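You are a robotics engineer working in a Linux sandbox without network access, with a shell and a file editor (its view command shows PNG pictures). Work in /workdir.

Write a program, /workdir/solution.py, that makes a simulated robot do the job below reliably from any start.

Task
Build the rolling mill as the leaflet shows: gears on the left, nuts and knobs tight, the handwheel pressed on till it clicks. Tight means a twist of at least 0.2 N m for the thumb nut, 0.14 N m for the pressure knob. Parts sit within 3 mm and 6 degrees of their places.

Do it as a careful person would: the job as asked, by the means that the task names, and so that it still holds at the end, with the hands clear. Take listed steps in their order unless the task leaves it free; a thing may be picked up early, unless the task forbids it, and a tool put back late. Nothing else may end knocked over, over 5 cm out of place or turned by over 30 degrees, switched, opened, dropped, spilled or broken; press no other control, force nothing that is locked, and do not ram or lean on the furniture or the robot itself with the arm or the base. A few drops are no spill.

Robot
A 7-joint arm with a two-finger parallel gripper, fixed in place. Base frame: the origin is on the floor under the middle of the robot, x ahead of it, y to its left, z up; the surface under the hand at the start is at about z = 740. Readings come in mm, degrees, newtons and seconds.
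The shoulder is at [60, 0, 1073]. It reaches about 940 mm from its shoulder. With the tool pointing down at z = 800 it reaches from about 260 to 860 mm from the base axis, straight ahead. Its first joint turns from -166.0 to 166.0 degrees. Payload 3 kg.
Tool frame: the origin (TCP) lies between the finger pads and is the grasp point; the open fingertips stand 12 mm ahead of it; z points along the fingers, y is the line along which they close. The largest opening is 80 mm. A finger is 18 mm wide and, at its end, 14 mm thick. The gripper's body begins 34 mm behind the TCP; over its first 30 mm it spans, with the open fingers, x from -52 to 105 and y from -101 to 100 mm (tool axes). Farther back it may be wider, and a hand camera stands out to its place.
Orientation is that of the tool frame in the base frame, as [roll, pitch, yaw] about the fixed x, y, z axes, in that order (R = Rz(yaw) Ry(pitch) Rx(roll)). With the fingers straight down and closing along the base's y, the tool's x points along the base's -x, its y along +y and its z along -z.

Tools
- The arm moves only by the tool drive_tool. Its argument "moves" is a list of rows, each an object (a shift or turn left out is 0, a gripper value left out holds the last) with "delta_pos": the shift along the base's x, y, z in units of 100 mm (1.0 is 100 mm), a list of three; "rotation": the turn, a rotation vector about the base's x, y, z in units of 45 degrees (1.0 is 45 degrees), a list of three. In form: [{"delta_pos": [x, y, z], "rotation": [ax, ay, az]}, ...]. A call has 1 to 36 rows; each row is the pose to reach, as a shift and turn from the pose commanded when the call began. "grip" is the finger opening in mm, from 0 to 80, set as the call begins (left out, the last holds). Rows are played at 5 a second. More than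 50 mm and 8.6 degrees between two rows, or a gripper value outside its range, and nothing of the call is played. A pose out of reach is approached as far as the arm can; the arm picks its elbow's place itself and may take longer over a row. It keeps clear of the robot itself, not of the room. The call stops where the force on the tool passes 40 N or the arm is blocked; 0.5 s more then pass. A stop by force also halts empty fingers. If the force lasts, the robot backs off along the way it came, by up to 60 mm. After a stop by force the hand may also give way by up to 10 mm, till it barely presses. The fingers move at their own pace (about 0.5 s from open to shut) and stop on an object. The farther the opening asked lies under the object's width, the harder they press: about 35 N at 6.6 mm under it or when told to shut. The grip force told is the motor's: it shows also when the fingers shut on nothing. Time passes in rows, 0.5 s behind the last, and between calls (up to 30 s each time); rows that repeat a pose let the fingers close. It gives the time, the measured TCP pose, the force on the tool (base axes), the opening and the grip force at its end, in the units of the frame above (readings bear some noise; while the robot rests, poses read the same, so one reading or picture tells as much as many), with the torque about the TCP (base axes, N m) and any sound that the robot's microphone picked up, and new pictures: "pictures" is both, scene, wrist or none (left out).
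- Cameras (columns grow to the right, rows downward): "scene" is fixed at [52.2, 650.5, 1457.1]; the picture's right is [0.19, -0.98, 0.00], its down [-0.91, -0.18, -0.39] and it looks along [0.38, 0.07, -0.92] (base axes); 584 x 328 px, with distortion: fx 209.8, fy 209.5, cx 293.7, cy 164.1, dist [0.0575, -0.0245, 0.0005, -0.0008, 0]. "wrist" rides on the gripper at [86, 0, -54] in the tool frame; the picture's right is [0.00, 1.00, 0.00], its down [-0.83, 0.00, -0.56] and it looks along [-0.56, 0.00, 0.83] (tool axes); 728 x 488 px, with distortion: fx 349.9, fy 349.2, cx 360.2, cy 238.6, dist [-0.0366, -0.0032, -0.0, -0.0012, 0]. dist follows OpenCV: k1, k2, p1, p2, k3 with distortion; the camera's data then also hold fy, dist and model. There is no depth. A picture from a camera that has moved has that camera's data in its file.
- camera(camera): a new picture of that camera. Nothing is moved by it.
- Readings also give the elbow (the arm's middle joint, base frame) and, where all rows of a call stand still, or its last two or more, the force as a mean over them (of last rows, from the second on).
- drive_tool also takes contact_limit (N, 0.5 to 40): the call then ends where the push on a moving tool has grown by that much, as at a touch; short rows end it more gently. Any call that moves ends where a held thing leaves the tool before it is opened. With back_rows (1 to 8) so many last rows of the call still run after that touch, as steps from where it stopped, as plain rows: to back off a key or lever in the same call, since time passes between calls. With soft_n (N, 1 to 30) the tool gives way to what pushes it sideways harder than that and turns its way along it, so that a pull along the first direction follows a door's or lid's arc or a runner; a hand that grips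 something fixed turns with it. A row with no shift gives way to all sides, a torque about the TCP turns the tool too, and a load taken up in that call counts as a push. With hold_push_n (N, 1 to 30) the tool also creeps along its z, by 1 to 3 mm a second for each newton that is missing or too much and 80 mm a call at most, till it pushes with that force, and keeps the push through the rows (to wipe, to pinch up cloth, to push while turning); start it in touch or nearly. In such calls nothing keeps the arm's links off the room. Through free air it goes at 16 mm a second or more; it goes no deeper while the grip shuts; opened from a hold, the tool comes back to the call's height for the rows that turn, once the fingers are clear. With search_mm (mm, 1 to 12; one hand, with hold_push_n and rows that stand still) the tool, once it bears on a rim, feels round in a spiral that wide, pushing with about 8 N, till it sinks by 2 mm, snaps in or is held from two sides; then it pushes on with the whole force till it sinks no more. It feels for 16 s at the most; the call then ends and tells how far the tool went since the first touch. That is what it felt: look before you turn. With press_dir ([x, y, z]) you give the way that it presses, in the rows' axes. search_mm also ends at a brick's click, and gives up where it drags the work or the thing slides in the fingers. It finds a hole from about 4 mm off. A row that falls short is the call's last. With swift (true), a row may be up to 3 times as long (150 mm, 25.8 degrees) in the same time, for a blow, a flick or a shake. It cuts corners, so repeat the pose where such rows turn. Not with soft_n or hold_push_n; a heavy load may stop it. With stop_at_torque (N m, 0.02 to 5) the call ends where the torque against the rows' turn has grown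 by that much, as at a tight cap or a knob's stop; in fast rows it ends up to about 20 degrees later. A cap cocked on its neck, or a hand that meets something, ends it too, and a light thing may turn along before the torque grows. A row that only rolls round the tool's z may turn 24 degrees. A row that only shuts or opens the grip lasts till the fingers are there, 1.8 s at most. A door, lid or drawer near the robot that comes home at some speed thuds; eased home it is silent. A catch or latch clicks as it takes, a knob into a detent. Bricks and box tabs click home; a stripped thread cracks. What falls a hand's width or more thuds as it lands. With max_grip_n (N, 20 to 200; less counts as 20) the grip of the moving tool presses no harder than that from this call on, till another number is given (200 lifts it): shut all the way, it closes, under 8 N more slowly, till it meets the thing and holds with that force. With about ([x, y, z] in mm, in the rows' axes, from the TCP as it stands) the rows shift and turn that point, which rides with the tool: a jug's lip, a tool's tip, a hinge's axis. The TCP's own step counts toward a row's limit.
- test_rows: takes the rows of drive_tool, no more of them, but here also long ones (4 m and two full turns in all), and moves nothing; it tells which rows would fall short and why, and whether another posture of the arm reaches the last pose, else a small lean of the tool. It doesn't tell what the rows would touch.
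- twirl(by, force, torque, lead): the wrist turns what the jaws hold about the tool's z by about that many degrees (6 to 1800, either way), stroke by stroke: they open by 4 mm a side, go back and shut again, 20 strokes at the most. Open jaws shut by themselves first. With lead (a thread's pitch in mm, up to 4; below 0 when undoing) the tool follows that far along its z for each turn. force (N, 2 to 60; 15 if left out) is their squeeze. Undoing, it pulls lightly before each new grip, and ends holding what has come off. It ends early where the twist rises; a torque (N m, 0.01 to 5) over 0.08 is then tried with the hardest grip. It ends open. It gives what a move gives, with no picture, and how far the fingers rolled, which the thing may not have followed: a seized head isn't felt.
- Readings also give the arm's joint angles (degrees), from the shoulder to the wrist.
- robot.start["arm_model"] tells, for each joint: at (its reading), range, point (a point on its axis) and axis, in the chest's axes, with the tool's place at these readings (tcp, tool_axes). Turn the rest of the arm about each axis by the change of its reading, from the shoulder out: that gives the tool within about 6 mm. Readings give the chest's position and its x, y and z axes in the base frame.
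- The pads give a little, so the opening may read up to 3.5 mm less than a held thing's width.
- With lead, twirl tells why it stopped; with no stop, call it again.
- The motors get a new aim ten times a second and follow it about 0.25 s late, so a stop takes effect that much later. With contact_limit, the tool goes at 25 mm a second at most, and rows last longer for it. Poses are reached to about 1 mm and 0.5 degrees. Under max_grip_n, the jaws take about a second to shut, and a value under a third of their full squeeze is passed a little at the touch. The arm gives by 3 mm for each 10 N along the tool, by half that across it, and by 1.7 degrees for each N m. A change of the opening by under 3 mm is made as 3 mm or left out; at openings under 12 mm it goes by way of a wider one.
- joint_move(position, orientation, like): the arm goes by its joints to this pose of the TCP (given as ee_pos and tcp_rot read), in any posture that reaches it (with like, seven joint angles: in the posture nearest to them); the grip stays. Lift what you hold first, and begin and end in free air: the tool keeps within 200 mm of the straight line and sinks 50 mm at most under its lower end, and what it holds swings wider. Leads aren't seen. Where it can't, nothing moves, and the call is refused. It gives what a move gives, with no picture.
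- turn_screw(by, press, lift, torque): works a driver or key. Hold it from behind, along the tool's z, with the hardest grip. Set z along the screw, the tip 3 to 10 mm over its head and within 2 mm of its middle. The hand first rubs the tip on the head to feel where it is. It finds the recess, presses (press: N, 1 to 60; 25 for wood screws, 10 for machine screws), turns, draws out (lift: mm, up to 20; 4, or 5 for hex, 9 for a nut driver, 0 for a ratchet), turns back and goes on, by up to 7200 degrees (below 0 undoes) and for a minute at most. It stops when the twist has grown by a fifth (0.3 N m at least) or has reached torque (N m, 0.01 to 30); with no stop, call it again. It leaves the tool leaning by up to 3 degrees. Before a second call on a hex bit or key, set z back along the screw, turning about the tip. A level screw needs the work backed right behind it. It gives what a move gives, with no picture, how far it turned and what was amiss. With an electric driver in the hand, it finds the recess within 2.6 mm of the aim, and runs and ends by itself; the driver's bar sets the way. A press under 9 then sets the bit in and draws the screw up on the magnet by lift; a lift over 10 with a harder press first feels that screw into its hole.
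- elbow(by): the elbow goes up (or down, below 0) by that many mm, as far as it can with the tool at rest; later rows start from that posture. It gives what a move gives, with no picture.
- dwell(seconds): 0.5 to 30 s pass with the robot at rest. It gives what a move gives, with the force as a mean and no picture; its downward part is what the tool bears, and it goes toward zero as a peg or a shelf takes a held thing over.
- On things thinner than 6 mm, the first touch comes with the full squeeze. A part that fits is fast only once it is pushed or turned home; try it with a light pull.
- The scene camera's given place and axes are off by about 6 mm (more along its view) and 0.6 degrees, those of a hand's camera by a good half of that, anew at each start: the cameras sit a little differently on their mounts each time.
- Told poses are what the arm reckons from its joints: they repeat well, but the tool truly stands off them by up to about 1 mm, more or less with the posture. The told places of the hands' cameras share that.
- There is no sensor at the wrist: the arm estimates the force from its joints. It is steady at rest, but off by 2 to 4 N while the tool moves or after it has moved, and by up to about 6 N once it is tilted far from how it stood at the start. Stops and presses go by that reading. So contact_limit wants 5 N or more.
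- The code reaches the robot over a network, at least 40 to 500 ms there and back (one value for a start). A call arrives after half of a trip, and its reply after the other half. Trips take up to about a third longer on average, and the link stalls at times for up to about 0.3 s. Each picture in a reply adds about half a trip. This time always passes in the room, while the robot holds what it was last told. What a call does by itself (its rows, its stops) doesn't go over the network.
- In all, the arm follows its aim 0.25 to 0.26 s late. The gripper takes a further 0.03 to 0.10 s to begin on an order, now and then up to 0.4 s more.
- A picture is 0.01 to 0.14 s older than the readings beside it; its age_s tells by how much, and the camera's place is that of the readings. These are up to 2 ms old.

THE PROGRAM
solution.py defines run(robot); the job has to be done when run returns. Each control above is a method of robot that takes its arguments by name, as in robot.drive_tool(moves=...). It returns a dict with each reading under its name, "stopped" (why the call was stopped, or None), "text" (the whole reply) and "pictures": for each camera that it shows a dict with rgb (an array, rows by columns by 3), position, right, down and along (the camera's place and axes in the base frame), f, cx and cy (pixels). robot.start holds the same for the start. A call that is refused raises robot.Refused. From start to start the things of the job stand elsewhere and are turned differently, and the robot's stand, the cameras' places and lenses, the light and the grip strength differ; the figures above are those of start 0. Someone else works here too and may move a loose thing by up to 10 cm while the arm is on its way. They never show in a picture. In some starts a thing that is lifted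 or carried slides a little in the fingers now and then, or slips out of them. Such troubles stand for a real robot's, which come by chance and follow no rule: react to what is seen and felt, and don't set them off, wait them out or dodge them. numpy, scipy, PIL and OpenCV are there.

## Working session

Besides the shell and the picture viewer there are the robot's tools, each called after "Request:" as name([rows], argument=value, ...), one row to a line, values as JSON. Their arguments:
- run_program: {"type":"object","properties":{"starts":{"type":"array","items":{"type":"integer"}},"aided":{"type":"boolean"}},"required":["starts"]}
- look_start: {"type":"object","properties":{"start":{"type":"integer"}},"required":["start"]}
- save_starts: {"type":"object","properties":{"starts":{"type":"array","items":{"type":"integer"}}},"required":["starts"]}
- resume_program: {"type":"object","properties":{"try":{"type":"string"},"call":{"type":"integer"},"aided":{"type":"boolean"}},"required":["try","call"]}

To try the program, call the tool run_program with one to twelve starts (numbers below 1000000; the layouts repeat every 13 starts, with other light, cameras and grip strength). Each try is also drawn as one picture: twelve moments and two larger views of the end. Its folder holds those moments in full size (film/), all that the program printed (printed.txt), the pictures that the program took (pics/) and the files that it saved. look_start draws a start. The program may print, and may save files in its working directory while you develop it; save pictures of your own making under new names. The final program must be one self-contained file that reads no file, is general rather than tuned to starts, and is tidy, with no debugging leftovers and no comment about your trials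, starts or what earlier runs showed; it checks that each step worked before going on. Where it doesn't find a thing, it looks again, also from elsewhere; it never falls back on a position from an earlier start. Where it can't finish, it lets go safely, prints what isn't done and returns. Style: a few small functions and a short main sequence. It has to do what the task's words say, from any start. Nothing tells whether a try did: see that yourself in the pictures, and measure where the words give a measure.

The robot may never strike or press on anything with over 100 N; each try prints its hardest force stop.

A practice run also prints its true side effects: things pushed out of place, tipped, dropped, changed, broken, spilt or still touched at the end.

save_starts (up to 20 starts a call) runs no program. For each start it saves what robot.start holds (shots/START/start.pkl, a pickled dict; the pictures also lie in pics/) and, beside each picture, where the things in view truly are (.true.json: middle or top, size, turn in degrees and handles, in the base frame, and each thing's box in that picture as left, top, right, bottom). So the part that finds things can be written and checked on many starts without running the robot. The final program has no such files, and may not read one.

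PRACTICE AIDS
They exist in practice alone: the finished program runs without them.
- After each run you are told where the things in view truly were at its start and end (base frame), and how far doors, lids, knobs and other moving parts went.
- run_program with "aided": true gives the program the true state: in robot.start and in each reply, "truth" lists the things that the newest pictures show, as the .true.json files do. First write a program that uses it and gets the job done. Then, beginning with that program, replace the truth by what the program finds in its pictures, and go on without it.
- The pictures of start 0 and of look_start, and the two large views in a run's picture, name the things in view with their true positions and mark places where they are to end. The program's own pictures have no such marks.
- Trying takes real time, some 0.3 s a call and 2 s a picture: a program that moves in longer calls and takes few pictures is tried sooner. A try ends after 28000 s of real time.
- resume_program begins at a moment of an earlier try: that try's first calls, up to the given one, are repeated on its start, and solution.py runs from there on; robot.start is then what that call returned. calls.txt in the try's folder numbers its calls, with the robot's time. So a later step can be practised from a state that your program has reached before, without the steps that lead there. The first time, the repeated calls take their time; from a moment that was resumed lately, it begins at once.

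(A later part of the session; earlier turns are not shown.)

```bash
cd /workdir; ls; wc -l src/*; cat dev/mk.sh; cat src/a_geom.py
```

```text
dev
old
pics
runs
shots
solution.py
src
start0
  174 src/a_geom.py
   94 src/b_parts.py
  204 src/c_view.py
  221 src/d_bench.py
  209 src/e_arm.py
  252 src/f_ways.py
  254 src/g_grips.py
  209 src/h_job.py
 1617 total
#!/bin/bash
# builds solution.py: sources + the given dev files
cd /workdir; cat src/[a-z]_*.py "$@" > solution.py; python3 -m pyflakes solution.py 2>/dev/null | head; python3 -c "import ast;ast.parse(open('solution.py').read())"
"""Builds the rolling mill: finds the parts with the hand camera, by fitting their shapes to the
pictures, and sets them in the leaflet's order, checking each step by sight and touch."""
import contextlib
import itertools
from collections import Counter, namedtuple
from dataclasses import dataclass
from functools import cached_property, lru_cache

import cv2
import numpy as np
from scipy.spatial import ConvexHull
from scipy.spatial.transform import Rotation

norm, inv = np.linalg.norm, np.linalg.inv
cv2.setNumThreads(1)


class Trouble(Exception):
    """A step did not go as meant."""


class Stuck(Exception):
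    """Trying again will not help."""


# ---------------------------------------------------------------- poses (4 x 4 matrices, mm and degrees)

def pose(axes, place):
    out = np.eye(4)
    out[:3, :3], out[:3, 3] = axes, place
    return out


def shift(x=0.0, y=0.0, z=0.0):
    return pose(np.eye(3), (x, y, z))


def turn(x=0.0, y=0.0, z=0.0):
    return pose(cv2.Rodrigues(np.radians([x, y, z]))[0], (0, 0, 0))


def twist(six):
    return shift(*six[:3]) @ turn(*six[3:])


def moved(frame, points):
    return np.asarray(points, float) @ frame[:3, :3].T + frame[:3, 3]


def rotvec(frame):
    return Rotation.from_matrix(frame[:3, :3]).as_rotvec(degrees=True)


def heading(vector):
    return float(np.degrees(np.arctan2(vector[1], vector[0])))


def unit(vectors):
    return vectors / np.maximum(norm(vectors, axis=-1, keepdims=True), 1e-9)


def angle(a, b):
    return np.degrees(np.arccos(np.clip(np.dot(a, b) / norm(a) / norm(b), -1, 1)))


def apart(a, b):
    return norm(a[:3, 3] - b[:3, 3])


def askew(a, b):
    return angle(a[:3, 2], b[:3, 2])


# ---------------------------------------------------------------- shapes

class Block:
    """A convex solid between two rings of corners."""

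    def __init__(self, low, high, paint, round_=False):
        self.low, self.high, self.paint, self.round = np.array(low, float), np.array(high, float), paint, round_
        self.corners = np.vstack([self.low, self.high])
        self.planes = np.unique(ConvexHull(self.corners).equations.round(6), axis=0)

    def at(self, frame):
        return Block(moved(frame, self.low), moved(frame, self.high), self.paint, self.round)

    def outside(self, points):
        """About how far the points lie outside (below 0 inside)."""
        return (points @ self.planes[:, :3].T + self.planes[:, 3]).max(-1)

    def span(self, points, eye, grow):
        """Where the lines from the points (0) to the eye (1) enter and leave the block."""
        slope = self.planes[:, :3] @ (eye - points).T + 1e-12
        t = (grow - self.planes[:, 3:] - self.planes[:, :3] @ points.T) / slope
        return np.where(slope < 0, t, 0).max(0, initial=0), np.where(slope > 0, t, 1).min(0, initial=1)

    def edges(self, step):
        """Rows of point, direction and, on a round side, the normal that makes it an outline."""
        flat = np.zeros_like(self.low)
        outward = self.low - self.low.mean(0) + self.high - self.high.mean(0)
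        along = unit(self.high - self.low)
        outward = unit(outward - along * (outward * along).sum(1, keepdims=True)) * self.round
        rows = []
        for starts, ends, normals in ((self.low, np.roll(self.low, 1, 0), flat),
                                      (self.high, np.roll(self.high, 1, 0), flat), (self.low, self.high, outward)):
            for a, b, normal in zip(starts, ends, normals):
                count = max(1, int(norm(b - a) / step + 0.37))
                rows += [np.r_[a + (b - a) * (i + 0.5) / count, unit(b - a), normal] for i in range(count)]
        return np.array(rows)

    def skin(self, step):
        """Points all over its faces."""
        spans = zip(self.corners.min(0), self.corners.max(0))
        grid = np.stack(np.meshgrid(*(np.linspace(a, b, int((b - a) / step) + 2) for a, b in spans)), -1).reshape(-1, 3)
        return np.vstack([self.corners, self.edges(step)[:, :3], grid[abs(self.outside(grid) + step / 4) < step / 3]])


SQUARE = np.array([(-1, -1), (1, -1), (1, 1), (-1, 1)])


def box(paint, width, depth, z0, z1, x=0.0, y=0.0, taper=0.0):
    return Block(*(np.c_[SQUARE * (width / 2 - less, depth / 2 - less) + (x, y), [z] * 4]
                   for z, less in ((z0, 0), (z1, taper))), paint)


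def rod(paint, width, z0, z1, x=0.0, y=0.0, taper=0.0):
    angles = np.radians(np.arange(0, 360, 15))
    circle = 1.004 * np.c_[np.cos(angles), np.sin(angles)]
    return Block(*(np.c_[circle * (width / 2 - less) + (x, y), [z] * len(angles)]
                   for z, less in ((z0, 0), (z1, taper))), paint, round_=True)


class Shape:
    """Blocks, less some cuts."""

    def __init__(self, blocks, cuts=(), step=2.0):
        self.blocks, self.cuts, self.step = list(blocks), list(cuts), step
        self.corners = np.vstack([block.corners for block in self.blocks])
        self.middle, self.half = (self.corners.max(0) + self.corners.min(0)) / 2, np.ptp(self.corners, axis=0) / 2
        self.paints, self.face = {block.paint for block in self.blocks}, 4 * np.sort(self.half)[:2].prod()

    @cached_property
    def skin(self):
        return np.vstack([block.skin(2.5 * self.step) for block in self.blocks])

    @cached_property
    def edges(self):
        """The blocks' edge rows that are true edges of the whole."""
        rows = np.vstack([block.edges(self.step) for block in self.blocks + self.cuts])
        points, along = rows[:, :3], rows[:, 3:6]
        across = unit(np.cross(along, (0.31, 0.53, 0.79)))
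        angles = np.radians(np.arange(0, 360, 15))[:, None, None]
        ring = points + 0.4 * (np.cos(angles) * across + np.sin(angles) * np.cross(along, across))
        solid = np.any([block.outside(ring) < 0 for block in self.blocks], 0)
        filled = (solid & np.all([cut.outside(ring) > 0 for cut in self.cuts], 0)).sum(0)
        return rows[(filled > 0) & (filled < 23) & ((abs(filled - 12) > 1) | rows[:, 6:].any(1))]

    def hides(self, points, eye, grow=-0.15):
        hidden = np.zeros(len(points), bool)
        tunnels = [cut.span(points, eye, -grow) for cut in self.cuts]
        for block in self.blocks:
            enter, leave = block.span(points, eye, grow)
            hidden |= (enter < leave) & np.all([(a > enter) | (b < leave) for a, b in tunnels], 0)
        return hidden

    def seen_from(self, eye):
        """The edge rows that show from the eye (in the shape's own frame)."""
        rows = self.edges[abs((unit(eye - self.edges[:, :3]) * self.edges[:, 6:]).sum(1)) < 0.131]
        return rows[~self.hides(rows[:, :3], eye)]

    def room(self, points, limit):
        """The least gap to the points (below 0 where they lie inside), or the limit if that is less."""
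        points = points[(abs(points - self.middle) - self.half).max(1) < limit]
        return min(block.outside(points).min(initial=limit) for block in self.blocks)
```

```bash
cd /workdir; cat src/b_parts.py; cat src/e_arm.py
```

```text
# ---------------------------------------------------------------- the mill and its parts
# The mill's frame: origin under the middle of its plate, x to the right, y to the back, z up.

TABLE = 740.0
SIDE, POST_Y, SILL, POST_TOP, STUD_TOP = 47.5, 26.5, 26.0, 105.5, 134.0
WOOD, BRASS, BLACK, STEEL, RED, GREEN, PINE, PAPER = range(8)
LYING = turn(y=90)


def mill_shape():
    blocks = [box(GREEN, 150, 119.5, 0, 12), box(PAPER, 50, 14.5, 12, 12.5, 0, -48.2)]
    for x in (-SIDE, SIDE):
        blocks += [box(GREEN, 18, 2 * POST_Y, 12, SILL - 2, x), rod(STEEL, 7.6, POST_TOP, STUD_TOP, x, POST_Y * np.sign(x))]
        for y in (-POST_Y, POST_Y):
            blocks += [box(GREEN, 18, 20, 12, POST_TOP - 3, x, y), box(GREEN, 18, 20, POST_TOP - 3, POST_TOP, x, y, 2.8)]
    return Shape(blocks, step=3)


def bearing_shape(paint, height, grooves, *more):
    blocks = [box(paint, 25, 32, 0, height), *(box(paint, 2.8, 40, 0, height, x) for x in (-11.1, 11.1)), *more]
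    return Shape(blocks, [rod(paint, 14, -12.5, 12.5).at(shift(z=z) @ LYING) for z in grooves], step=1.5)


def roller_shape(*shaft):
    blocks = [rod(STEEL, 32, -32.2, 32.2), rod(STEEL, 32, 32.2, 34.2, taper=2), rod(STEEL, 32, -32.2, -34.2, taper=2),
              rod(BLACK, 35.5, -72, -63.4), rod(STEEL, 12.8, -63.4, -34.2), *shaft]
    return Shape(block.at(LYING) for block in blocks)


SHAPES = {
    "mill": mill_shape(),
    "short": bearing_shape(BRASS, 18, [18]),
    "tall": bearing_shape(BRASS, 33, [0, 33]),
    "black": bearing_shape(BLACK, 18, [0], rod(STEEL, 14, 18, 28)),
    "grooved": roller_shape(rod(STEEL, 12.8, 34.2, 59)),
    "plain": roller_shape(rod(STEEL, 12.8, 34.2, 66), rod(STEEL, 9.6, 66, 83.5)),
    "bridge": Shape([box(GREEN, 124, 73, 0, 12), box(GREEN, 35.5, 13, 12, 31.5)],
                    [rod(BLACK, d, 0, 12, s * SIDE, s * y) for s in (-1, 1) for d, y in ((9, POST_Y), (10.4, 0))]),
    "nut": Shape([rod(BRASS, 24.8, 3, 14.3), rod(BRASS, 16, 0, 3)], [rod(BRASS, 7.5, 0, 14.3)], step=1.5),
    "knob": Shape([rod(BLACK, 32.6, -12.6, 0), rod(STEEL, 10, -36, -12.6), rod(STEEL, 16, -39, -36),
                   rod(STEEL, 9.2, -46, -39), rod(STEEL, 9.2, -46, -51.2, taper=1)], step=1.5),
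    "wheel": Shape([rod(RED, 82.5, 3, 9.5), *(rod(RED, 82.5, *span, taper=3) for span in ((3, 0), (9.5, 12.5))), rod(RED, 23.6, 12.5, 35.6)]),
    "holder": Shape([box(PINE, 45, 120, 0, 16)], [rod(BLACK, 11.3, 0, 16, 0, y) for y in (-35, 35)]),
    "rest": Shape([box(PINE, 56, 130, 0, 7.6)]),
}
NAMES = dict(mill="mill's base", short="short bearing", tall="tall bearing", black="black bearing", bridge="bridge",
             grooved="grooved roller", plain="plain roller", nut="thumb nut", knob="pressure knob", wheel="handwheel",
             holder="screw holder", rest="roller rest")
COUNTS = Counter(mill=1, short=2, tall=2, black=2, grooved=1, plain=1, bridge=1, nut=2, knob=2, wheel=1, holder=1, rest=1)
LOOKALIKES = [(["mill"], [GREEN]), (["bridge"], [GREEN]), (["wheel"], [RED]), (["grooved", "plain"], [STEEL, BLACK]),
              (["holder", "rest"], [PINE]), (["short", "tall", "nut"], [BRASS]), (["black", "knob"], [STEEL, BLACK])]


def leaflet_shape(width):
    """A tent; the origin lies at the middle of its front foot."""
    return Shape([Block(*([(x, 0, 0), (x, 193, 270), (x, 386, 0)] for x in (-width / 2, width / 2)), PAPER)], step=5)


@lru_cache
def finger_shape(gap):
    def ring(side, half_width, inner, outer, z):
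        return [(x * half_width, side * (gap / 2 + y), z) for x, y in ((-1, inner), (1, inner), (1, outer), (-1, outer))]

    return Shape(block for s in (-1, 1) for block in (Block(ring(s, 9, 0, 14, 12), ring(s, 9, 0, 16, -8), BLACK),
                                                      Block(ring(s, 9, 2, 16, -8), ring(s, 11, 10, 30, -34), PAPER)))


def resting(kind, tilt):
    """The kind's pose when it lies so tilted on the floor of the frame, with its middle over the origin."""
    shape = SHAPES[kind]
    x, y, _ = moved(tilt, shape.middle)
    return shift(-x, -y, -moved(tilt, shape.corners)[:, 2].min()) @ tilt


# The ways that each kind can lie, the handiest first, and after how many degrees each way looks the same again.
UPRIGHT, ON_END, OVER = np.eye(4), turn(x=90), turn(x=180)
BEARING_RESTS = [(UPRIGHT, 180), (ON_END, 360), (LYING, 360), (OVER, 180)]
RESTS = {
    "mill": [(UPRIGHT, 360)], "holder": [(UPRIGHT, 180)], "rest": [(UPRIGHT, 180)], "bridge": [(UPRIGHT, 180)],
    "grooved": [(UPRIGHT, 360)], "plain": [(UPRIGHT, 360)],
    "short": BEARING_RESTS, "tall": BEARING_RESTS[:3], "black": BEARING_RESTS,
    "nut": [(UPRIGHT, 1), (LYING, 360), (OVER, 1)],
    "knob": [(UPRIGHT, 1), (turn(y=72), 360), (turn(y=95), 360), (OVER, 1)],
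    "wheel": [(UPRIGHT, 1), (LYING, 360), (turn(y=141), 360)],
}
PROPPED = dict(grooved=6.0, plain=6.0, knob=4.3)  # how high the rest and the holder carry an upright part

# The turns that leave each kind as it was.
HALF_TURNS, SPINS = [UPRIGHT, turn(z=180)], [turn(z=by) for by in range(0, 360, 15)]
ROLLS = [turn(x=by) for by in range(0, 360, 4)]
ALIKE = dict(short=HALF_TURNS, black=HALF_TURNS, bridge=HALF_TURNS, nut=SPINS, knob=SPINS, wheel=SPINS,
             tall=HALF_TURNS + [shift(z=33) @ OVER @ half for half in HALF_TURNS], grooved=ROLLS, plain=ROLLS)


# ---------------------------------------------------------------- the arm

DOWN = turn(y=180)  # fingers down, the camera on the side of -x and looking towards +x
DOWNWARD = DOWN[:3, 2]
LENS = shift(86, 0, -54) @ turn(y=-34.2)  # the hand camera in the tool's frame, looking along its z
HAND = Shape([Block(*([(x * thick, y * 102, z) for x, y in SQUARE] for thick, z in ((19, -34), (31, -60))), PAPER),
              box(PAPER, 62, 204, -105, -60), box(PAPER, 25, 32, -85, -49, -39.5), box(PAPER, 56, 20, -98, -75, 53),
              box(BLACK, 45, 45, -25, 1).at(LENS), rod(PAPER, 104, -235, -105)])


class Joints:
    """The arm's kinematics, from the model that the robot gives."""

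    def __init__(self, start):
        model = start["arm_model"]
        chest = pose(np.array(start["chest axes"]).T, start["chest position"])
        self.zero, self.limits = np.array(model["at"], float), np.array(model["range"], float)
        self.points, self.axes = moved(chest, model["point"]), unit(np.array(model["axis"]) @ chest[:3, :3].T)
        self.tool = chest @ pose(np.array(model["tool_axes"]).T, model["tcp"])
        self.shoulder = self.points[0]

    def forward(self, angles):
        """The tool's pose, and each joint's place and axis."""
        frame, points, axes = np.eye(4), [], []
        for point, axis, by in zip(self.points, self.axes, np.radians(angles - self.zero)):
            points.append(frame[:3, :3] @ point + frame[:3, 3])
            axes.append(frame[:3, :3] @ axis)
            rotation = cv2.Rodrigues(axis * by)[0]
            frame = frame @ pose(rotation, point - rotation @ point)
        return frame @ self.tool, np.array(points), np.array(axes)

    def solve(self, goal, angles):
        """Angles near the given ones that reach the goal with the third joint left as it is, or None."""
        angles, others = np.array(angles, float), [0, 1, 3, 4, 5, 6]
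        for _ in range(25):
            tool, points, axes = self.forward(angles)
            miss = np.r_[(goal[:3, 3] - tool[:3, 3]) / 300, cv2.Rodrigues(goal[:3, :3] @ tool[:3, :3].T)[0].ravel()]
            if norm(miss) < 2e-3:
                return angles
            jacobian = np.c_[np.cross(axes, tool[:3, 3] - points) / 300, axes][others].T
            step = np.linalg.solve(jacobian.T @ jacobian + 1e-3 * np.eye(6), jacobian.T @ miss)
            angles[others] += np.degrees(step) / max(1, 2 * abs(step).max())
        return None

    def follow(self, angles, goals):
        """The angles at each of the goals in turn; None if one is out of reach."""
        chain = [angles]
        for goal in goals:
            chain.append(self.solve(goal, chain[-1]))
            if chain[-1] is None:
                return None
        return np.array(chain[1:])

    def slack(self, chain):
        """How far the angles stay from the joints' limits and from a stretched elbow."""
        return min((chain - self.limits[:, 0]).min(), (self.limits[:, 1] - chain).min(), chain[:, 3].min() - 38)

    def span(self, goal):
        """How far the goal puts the wrist from the shoulder."""
        return norm(goal[:3, 3] - 207 * goal[:3, 2] - self.shoulder)

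    def near(self, goal):
        return self.span(goal) < 805

    def strain(self, goal):
        """A cost for a goal that winds the last joint far from the middle of its range, or folds the arm tightly."""
        winding = (heading(goal[:3, 3] - self.shoulder) - heading(-goal[:3, 0]) - self.limits[6].mean() + 180) % 360 - 180
        return abs(winding / 80) ** 3 + max(0, 350 - self.span(goal)) / 2

    def posture(self, goals):
        """Elbow-up angles for goals that follow each other, or None."""
        if not all(map(self.near, goals)):
            return None
        bearing, roll_middle = heading(goals[0][:3, 3] - self.shoulder), self.limits[6].mean()
        best, best_cost = None, np.inf
        for swing in (0, 25, -25, 50, -50, 75, -75):
            chain = self.follow([bearing - swing, 20, swing, 115, 0, 55, bearing - heading(-goals[0][:3, 0])], goals)
            if chain is not None and abs(np.diff(chain, axis=0)).max(initial=0) < 90:
                chain[:, 6] -= 360 * round((chain[:, 6].mean() - roll_middle) / 360)
                cost = abs(swing) + 6 * max(0, 12 - self.slack(chain))
                if self.slack(chain) > 3 and cost < best_cost:
                    best, best_cost = chain, cost
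            if best_cost <= abs(swing) + 25:
                break
        return best


class Arm:
    """The robot's controls, and what it holds."""

    def __init__(self, robot):
        self.robot, self.joints, self.mount = robot, Joints(robot.start), np.eye(4)
        self.held, self.lost, self.in_hand, self.held_gap, self.sounds = None, None, np.eye(4), 0.0, ""
        self.note(robot.start)

    def note(self, reply):
        """Takes in the readings; gives why the call was stopped, or None."""
        self.reply, self.gap, self.force = reply, reply["finger_gap"], np.array(reply["contact_force"])
        self.tool = pose(Rotation.from_euler("xyz", reply["tcp_rot"], degrees=True).as_matrix(), reply["ee_pos"])
        self.angles, self.sounds = np.array(reply["joint angles"], float), self.sounds + str(reply.get("heard") or "")
        if self.held:
            self.held.frame = self.tool @ self.in_hand
            if self.gap < self.held_gap - 5:
                self.lost, self.held = self.held, None
                raise Trouble(f"the {NAMES[self.lost.kind]} slipped out of the fingers")
        return reply["stopped"]

    def call(self, control, **arguments):
        try:
            return self.note(getattr(self.robot, control)(**arguments))
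        except self.robot.Refused as refusal:
            raise Trouble(refusal) from None

    def drive(self, way, spin, count, **options):
        """Shifts and turns the tool in so many even rows; gives why it stopped short, or None."""
        for first in range(0, count, 34):
            parts = np.arange(1, min(34, count - first) + 1) / count
            rows = [{"delta_pos": (way * part / 100).tolist(), "rotation": (spin * part / 45).tolist()} for part in parts]
            stopped = self.call("drive_tool", moves=rows + rows[-1:], **options)
            if stopped:
                return stopped
        return None

    def line(self, goal, step=30, **options):
        way, spin = goal[:3, 3] - self.tool[:3, 3], rotvec(goal @ inv(self.tool))
        return self.drive(way, spin, int(max(norm(way) / step, norm(spin) / 8)) + 1, **options)

    def at(self, goal, within):
        return apart(goal, self.tool) < within and norm(rotvec(goal @ inv(self.tool))) < 0.8 * within

    def trace(self, goals):
        """Takes the tool through poses that lie a row apart; gives whether it got through."""
        for first in range(0, len(goals), 20):
            stretch = goals[max(first - 1, 0):first + 20]
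            rows = [{"delta_pos": ((goal - self.tool)[:3, 3] / 100).tolist(), "rotation": (rotvec(goal @ inv(self.tool)) / 45).tolist()}
                    for goal in stretch]
            stopped = self.call("drive_tool", moves=rows + rows[-1:])
            if "force" in (stopped or ""):
                raise Trouble(stopped)
            if not self.at(stretch[-1], 6):
                return False
        return True

    def settle(self, goal, step=30):
        """Moves straight to the goal and takes out what is left of the miss."""
        for _ in range(2):
            stopped = not self.at(goal, 0.5) and self.line(goal, step)
            if stopped:
                raise Trouble(stopped)
        if not self.at(goal, 4):
            raise Trouble("the arm falls short")

    def press(self, way, distance, limit, step=2.0):
        """Pushes on along the way, till the force against the tool reaches the limit, and eases off; gives the distance left."""
        start, rest, left = self.tool[:3, 3], self.force, distance
        for _ in range(6):
            spare, before = limit - (rest - self.force) @ way, left
            if spare < 4 or left < 0.6:
                break
            stopped = self.drive(way * left, np.zeros(3), int(left / step) + 1, contact_limit=float(np.clip(spare, 5, 38)))
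            left = distance - (self.tool[:3, 3] - start) @ way
            if stopped and before - left < 1:
                break
        push = (rest - self.force) @ way
        if push > 7:
            self.drive(-way * 0.25 * push, np.zeros(3), 2)
        return left

    def feel_in(self, way):
        """Feels round on the rim of an opening; gives whether the held thing is in it."""
        start = self.tool
        stopped = self.call("drive_tool", moves=[{}] * 3, hold_push_n=8, search_mm=4, press_dir=way.tolist())
        return "two sides" in (stopped or "") or (self.tool - start)[:3, 3] @ way > 2

    def rise(self, height):
        if self.tool[2, 3] < height - 1:
            self.line(shift(z=height - self.tool[2, 3]) @ self.tool)

    def roll(self, by, step=24, sink=0.0, **options):
        return self.drive(self.tool[:3, 2] * sink, self.tool[:3, 2] * by, int(abs(by) / step) + 1, **options)

    def swing(self, goal, angles):
        """Goes to a pose by the joints, in the posture nearest to the angles."""
        yaw = heading(goal[:3, 0])
        level = turn(z=-yaw) @ goal
        tilts = [heading((level[1, 1], -level[1, 2])), heading((level[0, 0], -level[2, 0])), yaw]
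        return self.call("joint_move", position=goal[:3, 3].tolist(), orientation=tilts, like=angles.tolist())

    def grip(self, gap):
        self.call("drive_tool", moves=[{}] * 3, grip=float(min(gap, 80)))

    def hold(self, thing, grip):
        """Shuts the fingers on a thing, which they draw into their middle."""
        self.grip(0)
        if abs(self.gap - grip.width) > 2.5:
            raise Trouble(f"the fingers did not close on the {NAMES[thing.kind]}")
        miss = inv(self.tool) @ thing.frame @ grip.tool
        self.in_hand = shift(miss[0, 3], 0, miss[2, 3]) @ turn(y=rotvec(miss)[1]) @ inv(grip.tool)
        self.held, self.held_gap = thing, self.gap

    def release(self, gap):
        self.held = None
        self.grip(gap)

    def look(self):
        reply = self.robot.camera(camera="wrist")
        return View(reply["pictures"]["wrist"], self.mount, self.tool, self.gap)
```

```bash
cd /workdir; cat src/f_ways.py
```

```text
# ---------------------------------------------------------------- free ways, and places to look from

def raised(frame, height):
    return shift(z=max(0.0, height - frame[2, 3])) @ frame


def aimed(target, bearing, lean, distance):
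    """The tool's pose that has the camera look at the target, along the bearing and `lean` off straight down."""
    return shift(*target) @ turn(z=bearing) @ turn(y=-lean) @ DOWN @ shift(z=-distance) @ inv(LENS)


def polar(tool):
    """A pose as its bearing, reach and height from the robot's foot, two angles of lean, and its roll."""
    local = turn(z=-heading(tool[:3, 3])) @ tool
    lean = unit(np.cross(DOWNWARD, local[:3, 2])) * angle(DOWNWARD, local[:3, 2])
    return np.r_[heading(tool[:3, 3]), local[0, 3], local[2, 3], lean[:2], heading((inv(turn(*lean) @ DOWN) @ local)[:, 0])]


def arc(start, end, roll):
    """Poses a row apart that lead round the robot from start to end, while the tool rolls by about `roll`."""
    def poses(count):
        return [turn(z=bearing) @ shift(reach, 0, height) @ turn(x, y) @ DOWN @ turn(z=z)
                for bearing, reach, height, x, y, z in np.linspace(first, last, count + 1)]

    first, last = polar(start), polar(end)
    last[5] += 360 * round((first[5] + roll - last[5]) / 360)
    rough = poses(12)
    return poses(int(12 * max(max(apart(a, b) / 40, norm(rotvec(a @ inv(b))) / 7.2) for a, b in zip(rough, rough[1:]))) + 1)[1:]


def hand_shapes(gap):
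    return [(finger_shape(round(gap)), np.eye(4)), (HAND, np.eye(4))]


def headroom(tool, shapes):
    """How far the shapes that ride on the tool stay above the table."""
    return min((shape.corners @ (tool[2] @ frame)[:3]).min() + (tool[2] @ frame)[3] for shape, frame in shapes) - TABLE


class Ways:
    """Tells where the hand and the arm have room among the things known just now."""

    def __init__(self, arm, bench):
        self.arm, self.joints = arm, arm.joints
        self.cloud = np.vstack([np.zeros((0, 3))] + [moved(thing.frame, thing.shape.skin)
                                                     for thing in bench.things if thing is not arm.held])
        self.load = hand_shapes(arm.gap) + ([(arm.held.shape, arm.in_hand)] if arm.held else [])

    def room(self, tool, shapes):
        """The gap that the shapes which ride on the tool leave to the things; the hand's body counts as 3 mm stouter."""
        local = moved(inv(tool), self.cloud[abs(self.cloud - tool[:3, 3]).max(1) < 260])
        return min(shape.room(moved(inv(frame), local), 30) - 3 * (shape is HAND) for shape, frame in shapes)

    def hand_room(self, tool):
        return min(headroom(tool, self.load), self.room(tool, self.load))

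    def arm_room(self, angles):
        """The gap that the forearm and the wrist leave to the table and the things."""
        points = self.joints.forward(angles)[1]
        balls = np.vstack([np.linspace(points[3], points[4], 8), (points[4] + points[6]) / 2])
        tall = self.cloud[self.cloud[:, 2] > balls[:, 2].min() - 110]
        return min(balls[:, 2].min() - TABLE, norm(tall[:, None] - balls, axis=2).min(initial=1e3)) - 58

    def reaches(self, goals):
        chain = self.joints.posture(goals)
        return chain is not None and min(map(self.arm_room, chain)) > 0

    def route(self, goals):
        """The lowest height at which the way to the first goal is free, and a posture there that serves
        the other goals too. None if there is none."""
        arm, goal = self.arm, goals[0]
        for height in TABLE + np.array([0, 60, 85, 110, 140, 170, 200, 240, 280, 330, 390]):
            start, end = raised(arm.tool, height), raised(goal, height)
            chain = self.joints.posture([end, *goals]) if min(self.hand_room(start), self.hand_room(end)) > 14 else None
            if chain is None or self.arm_room(chain[0]) < 20:
                continue
            path = arc(start, end, chain[0, 6] - arm.angles[6])
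            halves = [pose(a[:3, :3], (a + b)[:3, 3] / 2) for a, b in zip(path, [start] + path)]
            if all(self.hand_room(tool) > 13 for tool in path + halves):
                return height, chain[0]
        return None


def unwind(arm, roll):
    """Brings the arm by its joints into a plain posture high above the table, with the last joint near `roll`."""
    arm.rise(TABLE + 330)
    bearing = np.clip(heading(arm.tool[:3, 3] - arm.joints.shoulder), -45, 75)
    home = shift(*arm.joints.shoulder[:2]) @ turn(z=bearing) @ shift(480, 0, TABLE + 370) @ turn(z=-np.clip(roll, -170, 80)) @ DOWN
    if arm.tool[2, 3] < TABLE + 240 or arm.swing(home, arm.joints.posture([home])[0]):
        raise Trouble("the arm could not be unwound")


def travel(arm, bench, *goals):
    """Goes to the first goal through free air. An arm whose elbow has strayed, or which falls short, is unwound."""
    def route():
        found = Ways(arm, bench).route(goals)
        if found is None:
            raise Trouble("no free way leads there")
        return found

    height, posture = route()
    for wound in (abs(arm.angles[2]) > 80, True):
        if wound:
            unwind(arm, posture[6])
            height, posture = route()
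        arm.rise(height)
        if arm.trace(arc(arm.tool, raised(goals[0], height), posture[6] - arm.angles[6])):
            stopped = not arm.at(goals[0], 3) and arm.line(goals[0])
            if stopped:
                raise Trouble(stopped)
            if arm.at(goals[0], 5):
                return
    raise Trouble("the arm falls short")


def spread(arm, bench, gap):
    """Sets the empty fingers to an opening, after rising to where there is room for that."""
    ways, gaps = Ways(arm, bench), np.linspace(arm.gap, min(gap, 80), 3)
    if abs(gaps[2] - gaps[0]) > 1.5:
        rise = next(z for z in range(0, 600, 15) if all(ways.room(shift(z=z) @ arm.tool, hand_shapes(each)) > 6 for each in gaps))
        if rise:
            arm.line(shift(z=rise) @ arm.tool)
        arm.grip(gap)


def look_around(arm, bench, target, count, distance=240, about=None):
    """Pictures of a place from directions well apart, in which little hides it (or the thing that it is about)."""
    ways, views = Ways(arm, bench), []
    marks = moved(about.frame, about.shape.skin[::7]) if about else target + np.c_[15 * SQUARE, [0] * 4]
    bearing, others = heading(target - arm.joints.shoulder), [thing for thing in bench.things if thing is not about]
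    options = []
    for turned, lean, farther in itertools.product(range(0, 360, 45), (8, 32, 48), (0, 90)):
        tool = aimed(target, bearing + turned, lean, distance + farther)
        eye = moved(tool, LENS[:3, 3])
        if arm.joints.near(tool) and ways.hand_room(tool) > 25:
            hidden = np.any([each.shape.hides(moved(inv(each.frame), marks), moved(inv(each.frame), eye)) for each in others] +
                            [np.zeros(len(marks))], 0).mean()
            options.append((tool, eye, -100 * hidden - 0.4 * (abs(lean - 32) + farther) - 0.03 * norm(rotvec(tool @ inv(arm.tool)))
                            - arm.joints.strain(tool)))
    while options and len(views) < count:
        spread = [min([60] + [angle(eye - target, view.eye - target) for view in views]) for _, eye, _ in options]
        tool, _, _ = options.pop(int(np.argmax([option[2] + more for option, more in zip(options, spread)])))
        if ways.route([tool]):
            travel(arm, bench, tool)
            views.append(arm.look())
    return views


# ---------------------------------------------------------------- taking stock

def overlook(arm, bench, targets, distance, turned=180):
    """Pictures from straight above those of the targets that the hand gets to."""
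    views = []
    for target in targets:
        ways, bearing = Ways(arm, bench), heading(target - arm.joints.shoulder)
        for more, lean in ((turned, 0), (180, -15), (180, 15), (180, -30)):
            tool = aimed(target, bearing + more, lean, distance)
            if ways.hand_room(tool) > 25 and ways.route([tool]):
                travel(arm, bench, tool)
                views.append(arm.look())
                break
    return views


def find_mill(arm, bench):
    """Looks over the table from high up for the mill's base and the leaflet."""
    arm.rise(TABLE + 390)
    spread(arm, bench, 80)
    views, foot = [], shift(*arm.joints.shoulder[:2], TABLE)
    for reach, bearings in ((560, (85, 55, 25, -5)), (660, (100, 70, 40, 10, -20, -50))):
        views += overlook(arm, bench, [moved(foot @ turn(z=bearing), (reach, 0, 0)) for bearing in bearings], 480)
        bench.table = find_table(views)
        bench.search(views, ["mill"])
        if bench.one("mill"):
            break
    mill = bench.one("mill")
    if not mill:
        raise Trouble("the mill's base was not found")
    mill.frame = shift(*mill.frame[:2, 3], TABLE) @ turn(z=heading(mill.frame[:, 0]))
    bench.note_leaflet(views)
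    return views


def true_camera(arm, bench, views):
    """Fits the mill's base and the camera's mount together, from all sides and from where the hand will work."""
    mill = bench.one("mill")
    around, close = look_around(arm, bench, mill.middle, 4, 280, mill), []
    for yaw in range(0, 360, 90):
        tool = mill.frame @ turn(z=yaw) @ shift(-15, 0, 175) @ DOWN
        if Ways(arm, bench).route([tool]):
            travel(arm, bench, tool)
            close.append(arm.look())
    if len(around) < 3:
        raise Trouble("the hand does not get round the mill's base")
    bench.prepare(views + around + close, mill)
    mill.frame = np.mean([view.cover(mill.shape, mill.frame, 30)[0] for view in around], 0)
    used = around + showing_views(views, mill.middle)
    for more, blurs in (([], (10, 8, 8, 6, 6, 6, 4, 4, 3, 2, 2, 2)), (close, (6, 4, 4, 3, 3, 2, 2, 1.5, 1.5, 1, 1, 1))):
        for view in more:
            view.mount = around[0].mount
        mill.frame = fit(used + more, mill.shape, mill.frame, LEVEL, blurs=blurs, calibrate=True)
    if judge(around, mill.shape, mill.frame).edges < 0.45:
        raise Trouble("the camera could not be trued on the mill's base")
    arm.mount = around[0].mount
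    for view in views:
        view.mount = arm.mount
    return around


def survey(arm, bench, earlier=(), turned=180):
    """Looks over the table round the mill, and finds what is missing."""
    mill = bench.one("mill").frame
    places = [(-270, -110), (-270, 90), (0, 110), (290, 130), (290, -110), (0, -170)]
    views = overlook(arm, bench, [moved(mill, (x, y, 0)) for x, y in places], 360, turned)
    if earlier:
        bench.table = find_table(views + earlier)
        bench.note_leaflet(views + earlier)
    bench.search(views + list(earlier), COUNTS)
    return views


def take_stock(arm, bench):
    bench.things = []
    views = find_mill(arm, bench)
    survey(arm, bench, views + true_camera(arm, bench, views))


def locate(arm, bench, kind):
    """A loose part of the kind, as it shows from near by just now, and those views."""
    turns, mill = [180, 90, 270], bench.one("mill")
    spread(arm, bench, 80)
    for _ in range(9):
        doubtful = [thing for thing in bench.loose(*lookalikes(kind)) if len(bench.all(thing.kind)) > COUNTS[thing.kind]]
        known = sorted(bench.loose(kind), key=lambda thing: (not thing.perched, thing.rank, apart(thing.frame, mill.frame))) or doubtful
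        if not known and not turns:
            break
        if not known:
            survey(arm, bench, turned=turns.pop(0))
            if kind in bench.missing():
                bench.update(look_around(arm, bench, mill.middle, 5, 270))
            continue
        spot = known[0].middle
        views = look_around(arm, bench, spot, 2 + known[0].perched, 210, known[0])
        thing = bench.review(views, known[0])
        bench.update(views)
        if thing and thing.kind == kind:
            return thing, views
        if not thing and kind in bench.missing():
            bench.update(look_around(arm, bench, spot, 2, 380))
    raise Stuck(f"no {NAMES[kind]} was found")
```

```bash
cd /workdir; cat src/g_grips.py
```

```text
# ---------------------------------------------------------------- choosing grips and places

Grip = namedtuple("Grip", "tool width cost", defaults=[0])  # the tool's pose in the part's frame, and the width it closes to
Pick = namedtuple("Pick", "frame grip skew opening")  # the skew turns the hand off the grip; the part turns to suit it
Place = namedtuple("Place", "base seat entry")  # a part's pose in a thing's frame, and how far from there they first touch
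ACROSS, ALONG, HOVER = turn(z=90) @ DOWN, turn(z=180) @ DOWN, 45
GUIDED = dict(short=73, tall=55, black=22, grooved=9, plain=9, bridge=15)  # up to how far over its seat a part is in its guides


def top_grips(height, width, *ways):
    return [Grip(shift(z=height + back) @ way, width, 3 * back) for back in (0, 2, 4, 6) for way in ways]


MOUNTING_GRIPS = {
    "short": top_grips(14, 25, ACROSS), "tall": top_grips(26, 25, ACROSS), "black": top_grips(14, 25, ACROSS),
    "grooved": top_grips(4, 31.8, ALONG, DOWN), "plain": top_grips(4, 31.8, ALONG, DOWN), "bridge": top_grips(26.5, 13.8, ALONG),
    "nut": top_grips(14, 25.3, ALONG), "knob": top_grips(-5, 32.2, ALONG), "wheel": top_grips(27, 23.5, ALONG),
}


def bearing_pinches(height, top):
    return [(shift(z=height / 2) @ ACROSS, 25, 12), (shift(z=top / 2) @ ON_END, top, 12),
            *((shift(x, 0, height / 2), 40, 9) for x in (-11.1, 11.1))]


# Where else a part can be pinched (along the frame's y), how wide it is there, and how far short the fingers may stay.
PINCHES = {
    "short": bearing_pinches(18, 18), "tall": bearing_pinches(33, 33), "black": bearing_pinches(18, 28),
    "grooved": [(UPRIGHT, 31.8, 6)], "plain": [(UPRIGHT, 31.8, 6)], "bridge": [(shift(z=25), 13.8, 6)],
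    "nut": [(shift(z=9), 25.3, 12)], "knob": [(shift(z=-6.3), 32.2, 6), (shift(z=-24.3), 10, 6)], "wheel": [(shift(z=25), 23.5, 6)],
}


@lru_cache
def moving_grips(kind):
    return [Grip(frame @ half @ turn(y=pivot) @ shift(aside, 0, -back), width, 2 * back + 5 * abs(aside) + 8 * number)
            for number, (frame, width, spare) in enumerate(PINCHES[kind]) for half in HALF_TURNS for pivot in range(0, 360, 6)
            for back in range(0, spare + 1, 3) for aside in (0, -6, 6)]


def awkward(tool):
    """A cost for the hand's lean, which counts more where one finger is lower than the other."""
    return angle(tool[:3, 2], DOWNWARD) ** 2 / 40 + 40 * abs(tool[2, 1])


def fits(ways, tool, opening, margin):
    """Whether the open hand can come straight down to the pose."""
    shapes = hand_shapes(opening)
    return headroom(tool, shapes) > 1 and all(ways.room(shift(z=z) @ tool, shapes) > margin for z in (0, 15, 30))


def clearing(thing, grips):
    """The grips that keep the hand off the table, each with the thing's frame as turned for it and the tool's pose."""
    frames = thing.frame @ np.array(ALIKE[thing.kind])
    for grip in grips:
        tools = frames @ grip.tool
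        for i in np.flatnonzero((tools[:, 2, 2] < -0.4) & (abs(tools[:, 2, 1]) < 0.55)):
            if headroom(tools[i], hand_shapes(grip.width + 6)) > 1:
                yield grip, frames[i], tools[i]


def picks(ways, thing, grips, skews=(0,)):
    """The ways to take a thing by one of the grips, the best first."""
    costs = [(grip.cost + awkward(tool) + ways.joints.strain(tool), grip, frame) for grip, frame, tool in clearing(thing, grips)]
    options = [(cost + 2 * abs(skew) + 8 * narrower, frame, grip, skew, more, margin) for cost, grip, frame in costs
               for skew in skews for narrower, (more, margin) in enumerate(((20, 2.2), (12, 2.2), (6, 1.2)))]
    for _, frame, grip, skew, more, margin in sorted(options, key=lambda option: option[0]):
        pick = Pick(frame, grip, skew, grip.width + more)
        tool = approach(frame, pick)
        if ways.joints.near(tool) and fits(ways, tool, pick.opening, margin) and ways.reaches([shift(z=HOVER) @ tool, tool]):
            yield pick


def approach(frame, pick):
    """The tool's pose for a pick of a part that lies at the frame."""
    tool = frame @ pick.grip.tool
    return pose((turn(z=pick.skew) @ tool)[:3, :3], tool[:3, 3])


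def roomy_spots(ways, bench, near):
    """A few free spots on the table that are easy to reach, the best first."""
    mill, axis = bench.one("mill").frame, np.arange(-400, 401.0, 20)
    spots = moved(mill, np.stack(np.meshgrid(axis, axis[axis < 130], 0), -1).reshape(-1, 3))
    spots = spots[(abs(norm((spots - ways.joints.shoulder)[:, :2], axis=1) - 560) < 130) & (bench.table.outside(spots) < -60)]
    cloud = ways.cloud[ways.cloud[:, 2] < TABLE + 140][::5]
    room = np.array([(norm(cloud[:, :2] - spot[:2], axis=1) - 0.6 * (cloud[:, 2] - TABLE)).min() for spot in spots])
    merit, found = np.minimum(room, 75) - 0.04 * norm(spots - near, axis=1), []
    for i in np.argsort(-merit):
        if room[i] > 32 and len(found) < 4 and all(norm(spots[i] - spot) > 70 for spot in found):
            found.append(spots[i])
    return found


def places(ways, bench, thing, rank):
    """Where the thing could be set down to lie in the way of that rank; a knob stands upright in the holder."""
    holder, mill = bench.one("holder"), bench.one("mill")
    if thing.kind == "knob" and rank == 0:
        seats = [shift(0, y, 55.5) for y in (-35, 35) if holder]
        return [Place(holder, seat @ spin, 11.7) for seat in seats for spin in SPINS
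                if all(apart(holder.frame @ seat, knob.frame) > 25 for knob in bench.all("knob") if knob is not thing)]
    rest = resting(thing.kind, RESTS[thing.kind][rank][0])
    return [Place(None, shift(*spot) @ turn(z=heading(mill.frame[:, 0]) + yaw) @ rest, 0)
            for spot in roomy_spots(ways, bench, thing.middle) for yaw in (0, 180, 90, 270, 45, 135, 225, 315)]


def seat_of(place):
    return place.base.frame @ place.seat if place.base else place.seat


def tipped(thing, place, grip):
    """The place, and on the table also those at which the part is let go tipped about the pinch and falls flat."""
    def grounded(by):
        seat = place.seat @ grip.tool @ turn(y=by) @ inv(grip.tool)
        return shift(z=TABLE - moved(seat, thing.shape.corners)[:, 2].min()) @ seat

    yield 0, place
    for side in () if place.base else (-1, 1):
        for tip in range(12, 49, 12):
            if np.diff([moved(grounded(side * (tip + more)), thing.shape.middle)[2] for more in (0, 10)]) < 0:
                break
            yield tip, place._replace(seat=grounded(side * tip))


def handy_end(thing, place, grip):
    """The cost of letting go of that grip at the place, and the place as tipped for it; None if the hand meets the table."""
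    ends = [(awkward(tool) + 3 * tip, each) for tip, each in tipped(thing, place, grip) for tool in [seat_of(each) @ grip.tool]
            if tool[2, 2] < -0.4 and abs(tool[2, 1]) < 0.35 and headroom(tool, hand_shapes(grip.width + 14)) > 1]
    return min(ends, key=lambda end: end[0], default=None)


def place_for(ways, thing, options, grip):
    """The first of the places at which the hand can let go of that grip, or None."""
    for _, place in filter(None, (handy_end(thing, option, grip) for option in options)):
        tool = seat_of(place) @ grip.tool
        if ways.joints.strain(tool) < 6 and fits(ways, tool, grip.width + 14, 3) and ways.reaches([shift(z=HOVER) @ tool, tool]):
            return place
    return None


def plan_move(arm, bench, thing):
    """A pick and a place that leave the thing lying in a handier way, or at least at a handier spot."""
    ways = Ways(arm, bench)
    takeable = [grip for grip in moving_grips(thing.kind) if next(clearing(thing, [grip]), None)]
    for rank in range(thing.rank + 1):
        options = places(ways, bench, thing, rank)
        ends = [(grip, handy_end(thing, options[0], grip)) for grip in takeable if options]
        grips = [grip._replace(cost=grip.cost + end[0]) for grip, end in ends if end]
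        for pick in itertools.islice(picks(ways, thing, grips, (0, -12, 12, -24, 24)), 40):
            place = place_for(ways, thing, options, pick.grip)
            if place:
                return pick, place
    raise Trouble(f"the {NAMES[thing.kind]} lies where the hand cannot take it")


# ---------------------------------------------------------------- taking, carrying and setting down

def take(arm, bench, thing, pick, views):
    """Takes a thing up, after a last look from right above it."""
    thing.frame, tool = pick.frame, approach(pick.frame, pick)
    spread(arm, bench, pick.opening)
    travel(arm, bench, shift(z=HOVER) @ tool, tool)
    view = arm.look()
    bench.prepare(views + [view], thing)
    frame = fit([view], thing.shape, thing.frame, LEVEL, blurs=(5, 3, 2, 1.5, 1.5))
    if judge([view], thing.shape, frame).paint < 0.4 or apart(frame, thing.frame) > 4:
        raise Trouble(f"the {NAMES[thing.kind]} is no longer where it was")
    thing.frame = fit(views + [view], thing.shape, frame, LEVEL, blurs=(2, 1.5, 1))
    arm.settle(shift(z=HOVER - 10) @ approach(thing.frame, pick))
    if arm.press(DOWNWARD, HOVER - 10, 9, 4) > 2:
        raise Trouble(f"the fingers met something on their way to the {NAMES[thing.kind]}")
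    thing.frame = approach(thing.frame, pick) @ inv(pick.grip.tool)
    arm.hold(thing, pick.grip)
    arm.line(shift(z=30) @ arm.tool, 10)


def check_hold(arm, bench, view):
    """Sees whether the held part has slid down between the fingers, and if so by how much."""
    thing, ways = arm.held, ANY_WAY[[2] if askew(arm.tool, DOWN) < 20 else [0, 2]]
    bench.prepare([view], *bench.things)
    starts = [shift(*slide * way) @ thing.frame for slide in (0, 4, 8, 12) for way in (DOWNWARD, arm.tool[:3, 2])[:len(ways)]]
    frames = [fit([view], thing.shape, frame, ways, arm.tool, (4, 3, 2, 2, 1.5, 1.5)) for frame in starts]
    merits = [judge([view], thing.shape, frame).merit for frame in frames]
    unslid = max(1, *(merit for merit, frame in zip(merits, frames) if apart(frame, thing.frame) < 3),
                 judge([view], thing.shape, thing.frame).merit)
    if max(merits) > 1.5 * unslid:
        thing.frame = frames[np.argmax(merits)]
        arm.in_hand = inv(arm.tool) @ thing.frame


def depth_left(thing, place):
    return (inv(seat_of(place)) @ thing.frame)[2, 3]


def enter(arm, bench, place):
    """Carries the held part to an opening, lines it up by sight and finds the way in by feel."""
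    def tool(lead):
        return seat_of(place) @ shift(z=lead) @ inv(arm.in_hand)

    thing, way = arm.held, -seat_of(place)[:3, 2]
    travel(arm, bench, tool(place.entry + 16), tool(place.entry))
    check_hold(arm, bench, arm.look())
    arm.settle(tool(place.entry + 3), 10)
    if arm.press(way, 9.5, 9) > 1 and not arm.feel_in(way):
        arm.line(shift(*-15 * way) @ arm.tool, 10)
        raise Trouble(f"the {NAMES[thing.kind]} did not find its way into the {NAMES[place.base.kind]}")
    lined_up = tool(depth_left(thing, place))
    if apart(lined_up, arm.tool) > 3.5:
        arm.line(lined_up, 2)


def let_go(arm, opening, rise=30):
    arm.release(opening)
    arm.line(shift(z=rise) @ arm.tool, 15)


def set_down(arm, bench, place):
    """Sets the held part on the table or stands it in the holder."""
    thing, seat = arm.held, seat_of(place)
    if place.base:
        enter(arm, bench, place)
    else:
        travel(arm, bench, shift(z=20) @ seat @ inv(arm.in_hand), seat @ inv(arm.in_hand))
    arm.press(DOWNWARD, (thing.frame - seat)[2, 3] + 1.5, 7)
    if place.base and depth_left(thing, place) > place.entry / 2:
        raise Trouble(f"the {NAMES[thing.kind]} did not go into the {NAMES[place.base.kind]}")
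    let_go(arm, arm.gap + 14)
    thing.frame = seat


def in_line(thing, seat):
    """Whether a part already stands in the guides that lead down to the seat."""
    misses = [inv(seat) @ thing.frame @ alike for alike in ALIKE[thing.kind]]
    return any(norm(miss[:2, 3]) < 3 and miss[2, 3] < GUIDED.get(thing.kind, -np.inf) and norm(rotvec(miss)) < 8 for miss in misses)


def fetch(arm, bench, kind, seat):
    """Takes a part of the kind in the grip that mounting needs. One that lies badly is first set down better,
    and one that has fallen into its guides is left there."""
    for _ in range(6):
        thing, views = locate(arm, bench, kind)
        if in_line(thing, bench.one("mill").frame @ seat):
            return thing
        pick = next(picks(Ways(arm, bench), thing, MOUNTING_GRIPS[kind]), None) if thing.rank == 0 else None
        if pick:
            take(arm, bench, thing, pick, views)
            return thing
        if kind == "knob":
            locate(arm, bench, "holder")
        pick, place = plan_move(arm, bench, thing)
        take(arm, bench, thing, pick, views)
        set_down(arm, bench, place)
    raise Trouble(f"the {NAMES[kind]} could not be set down handily")
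```

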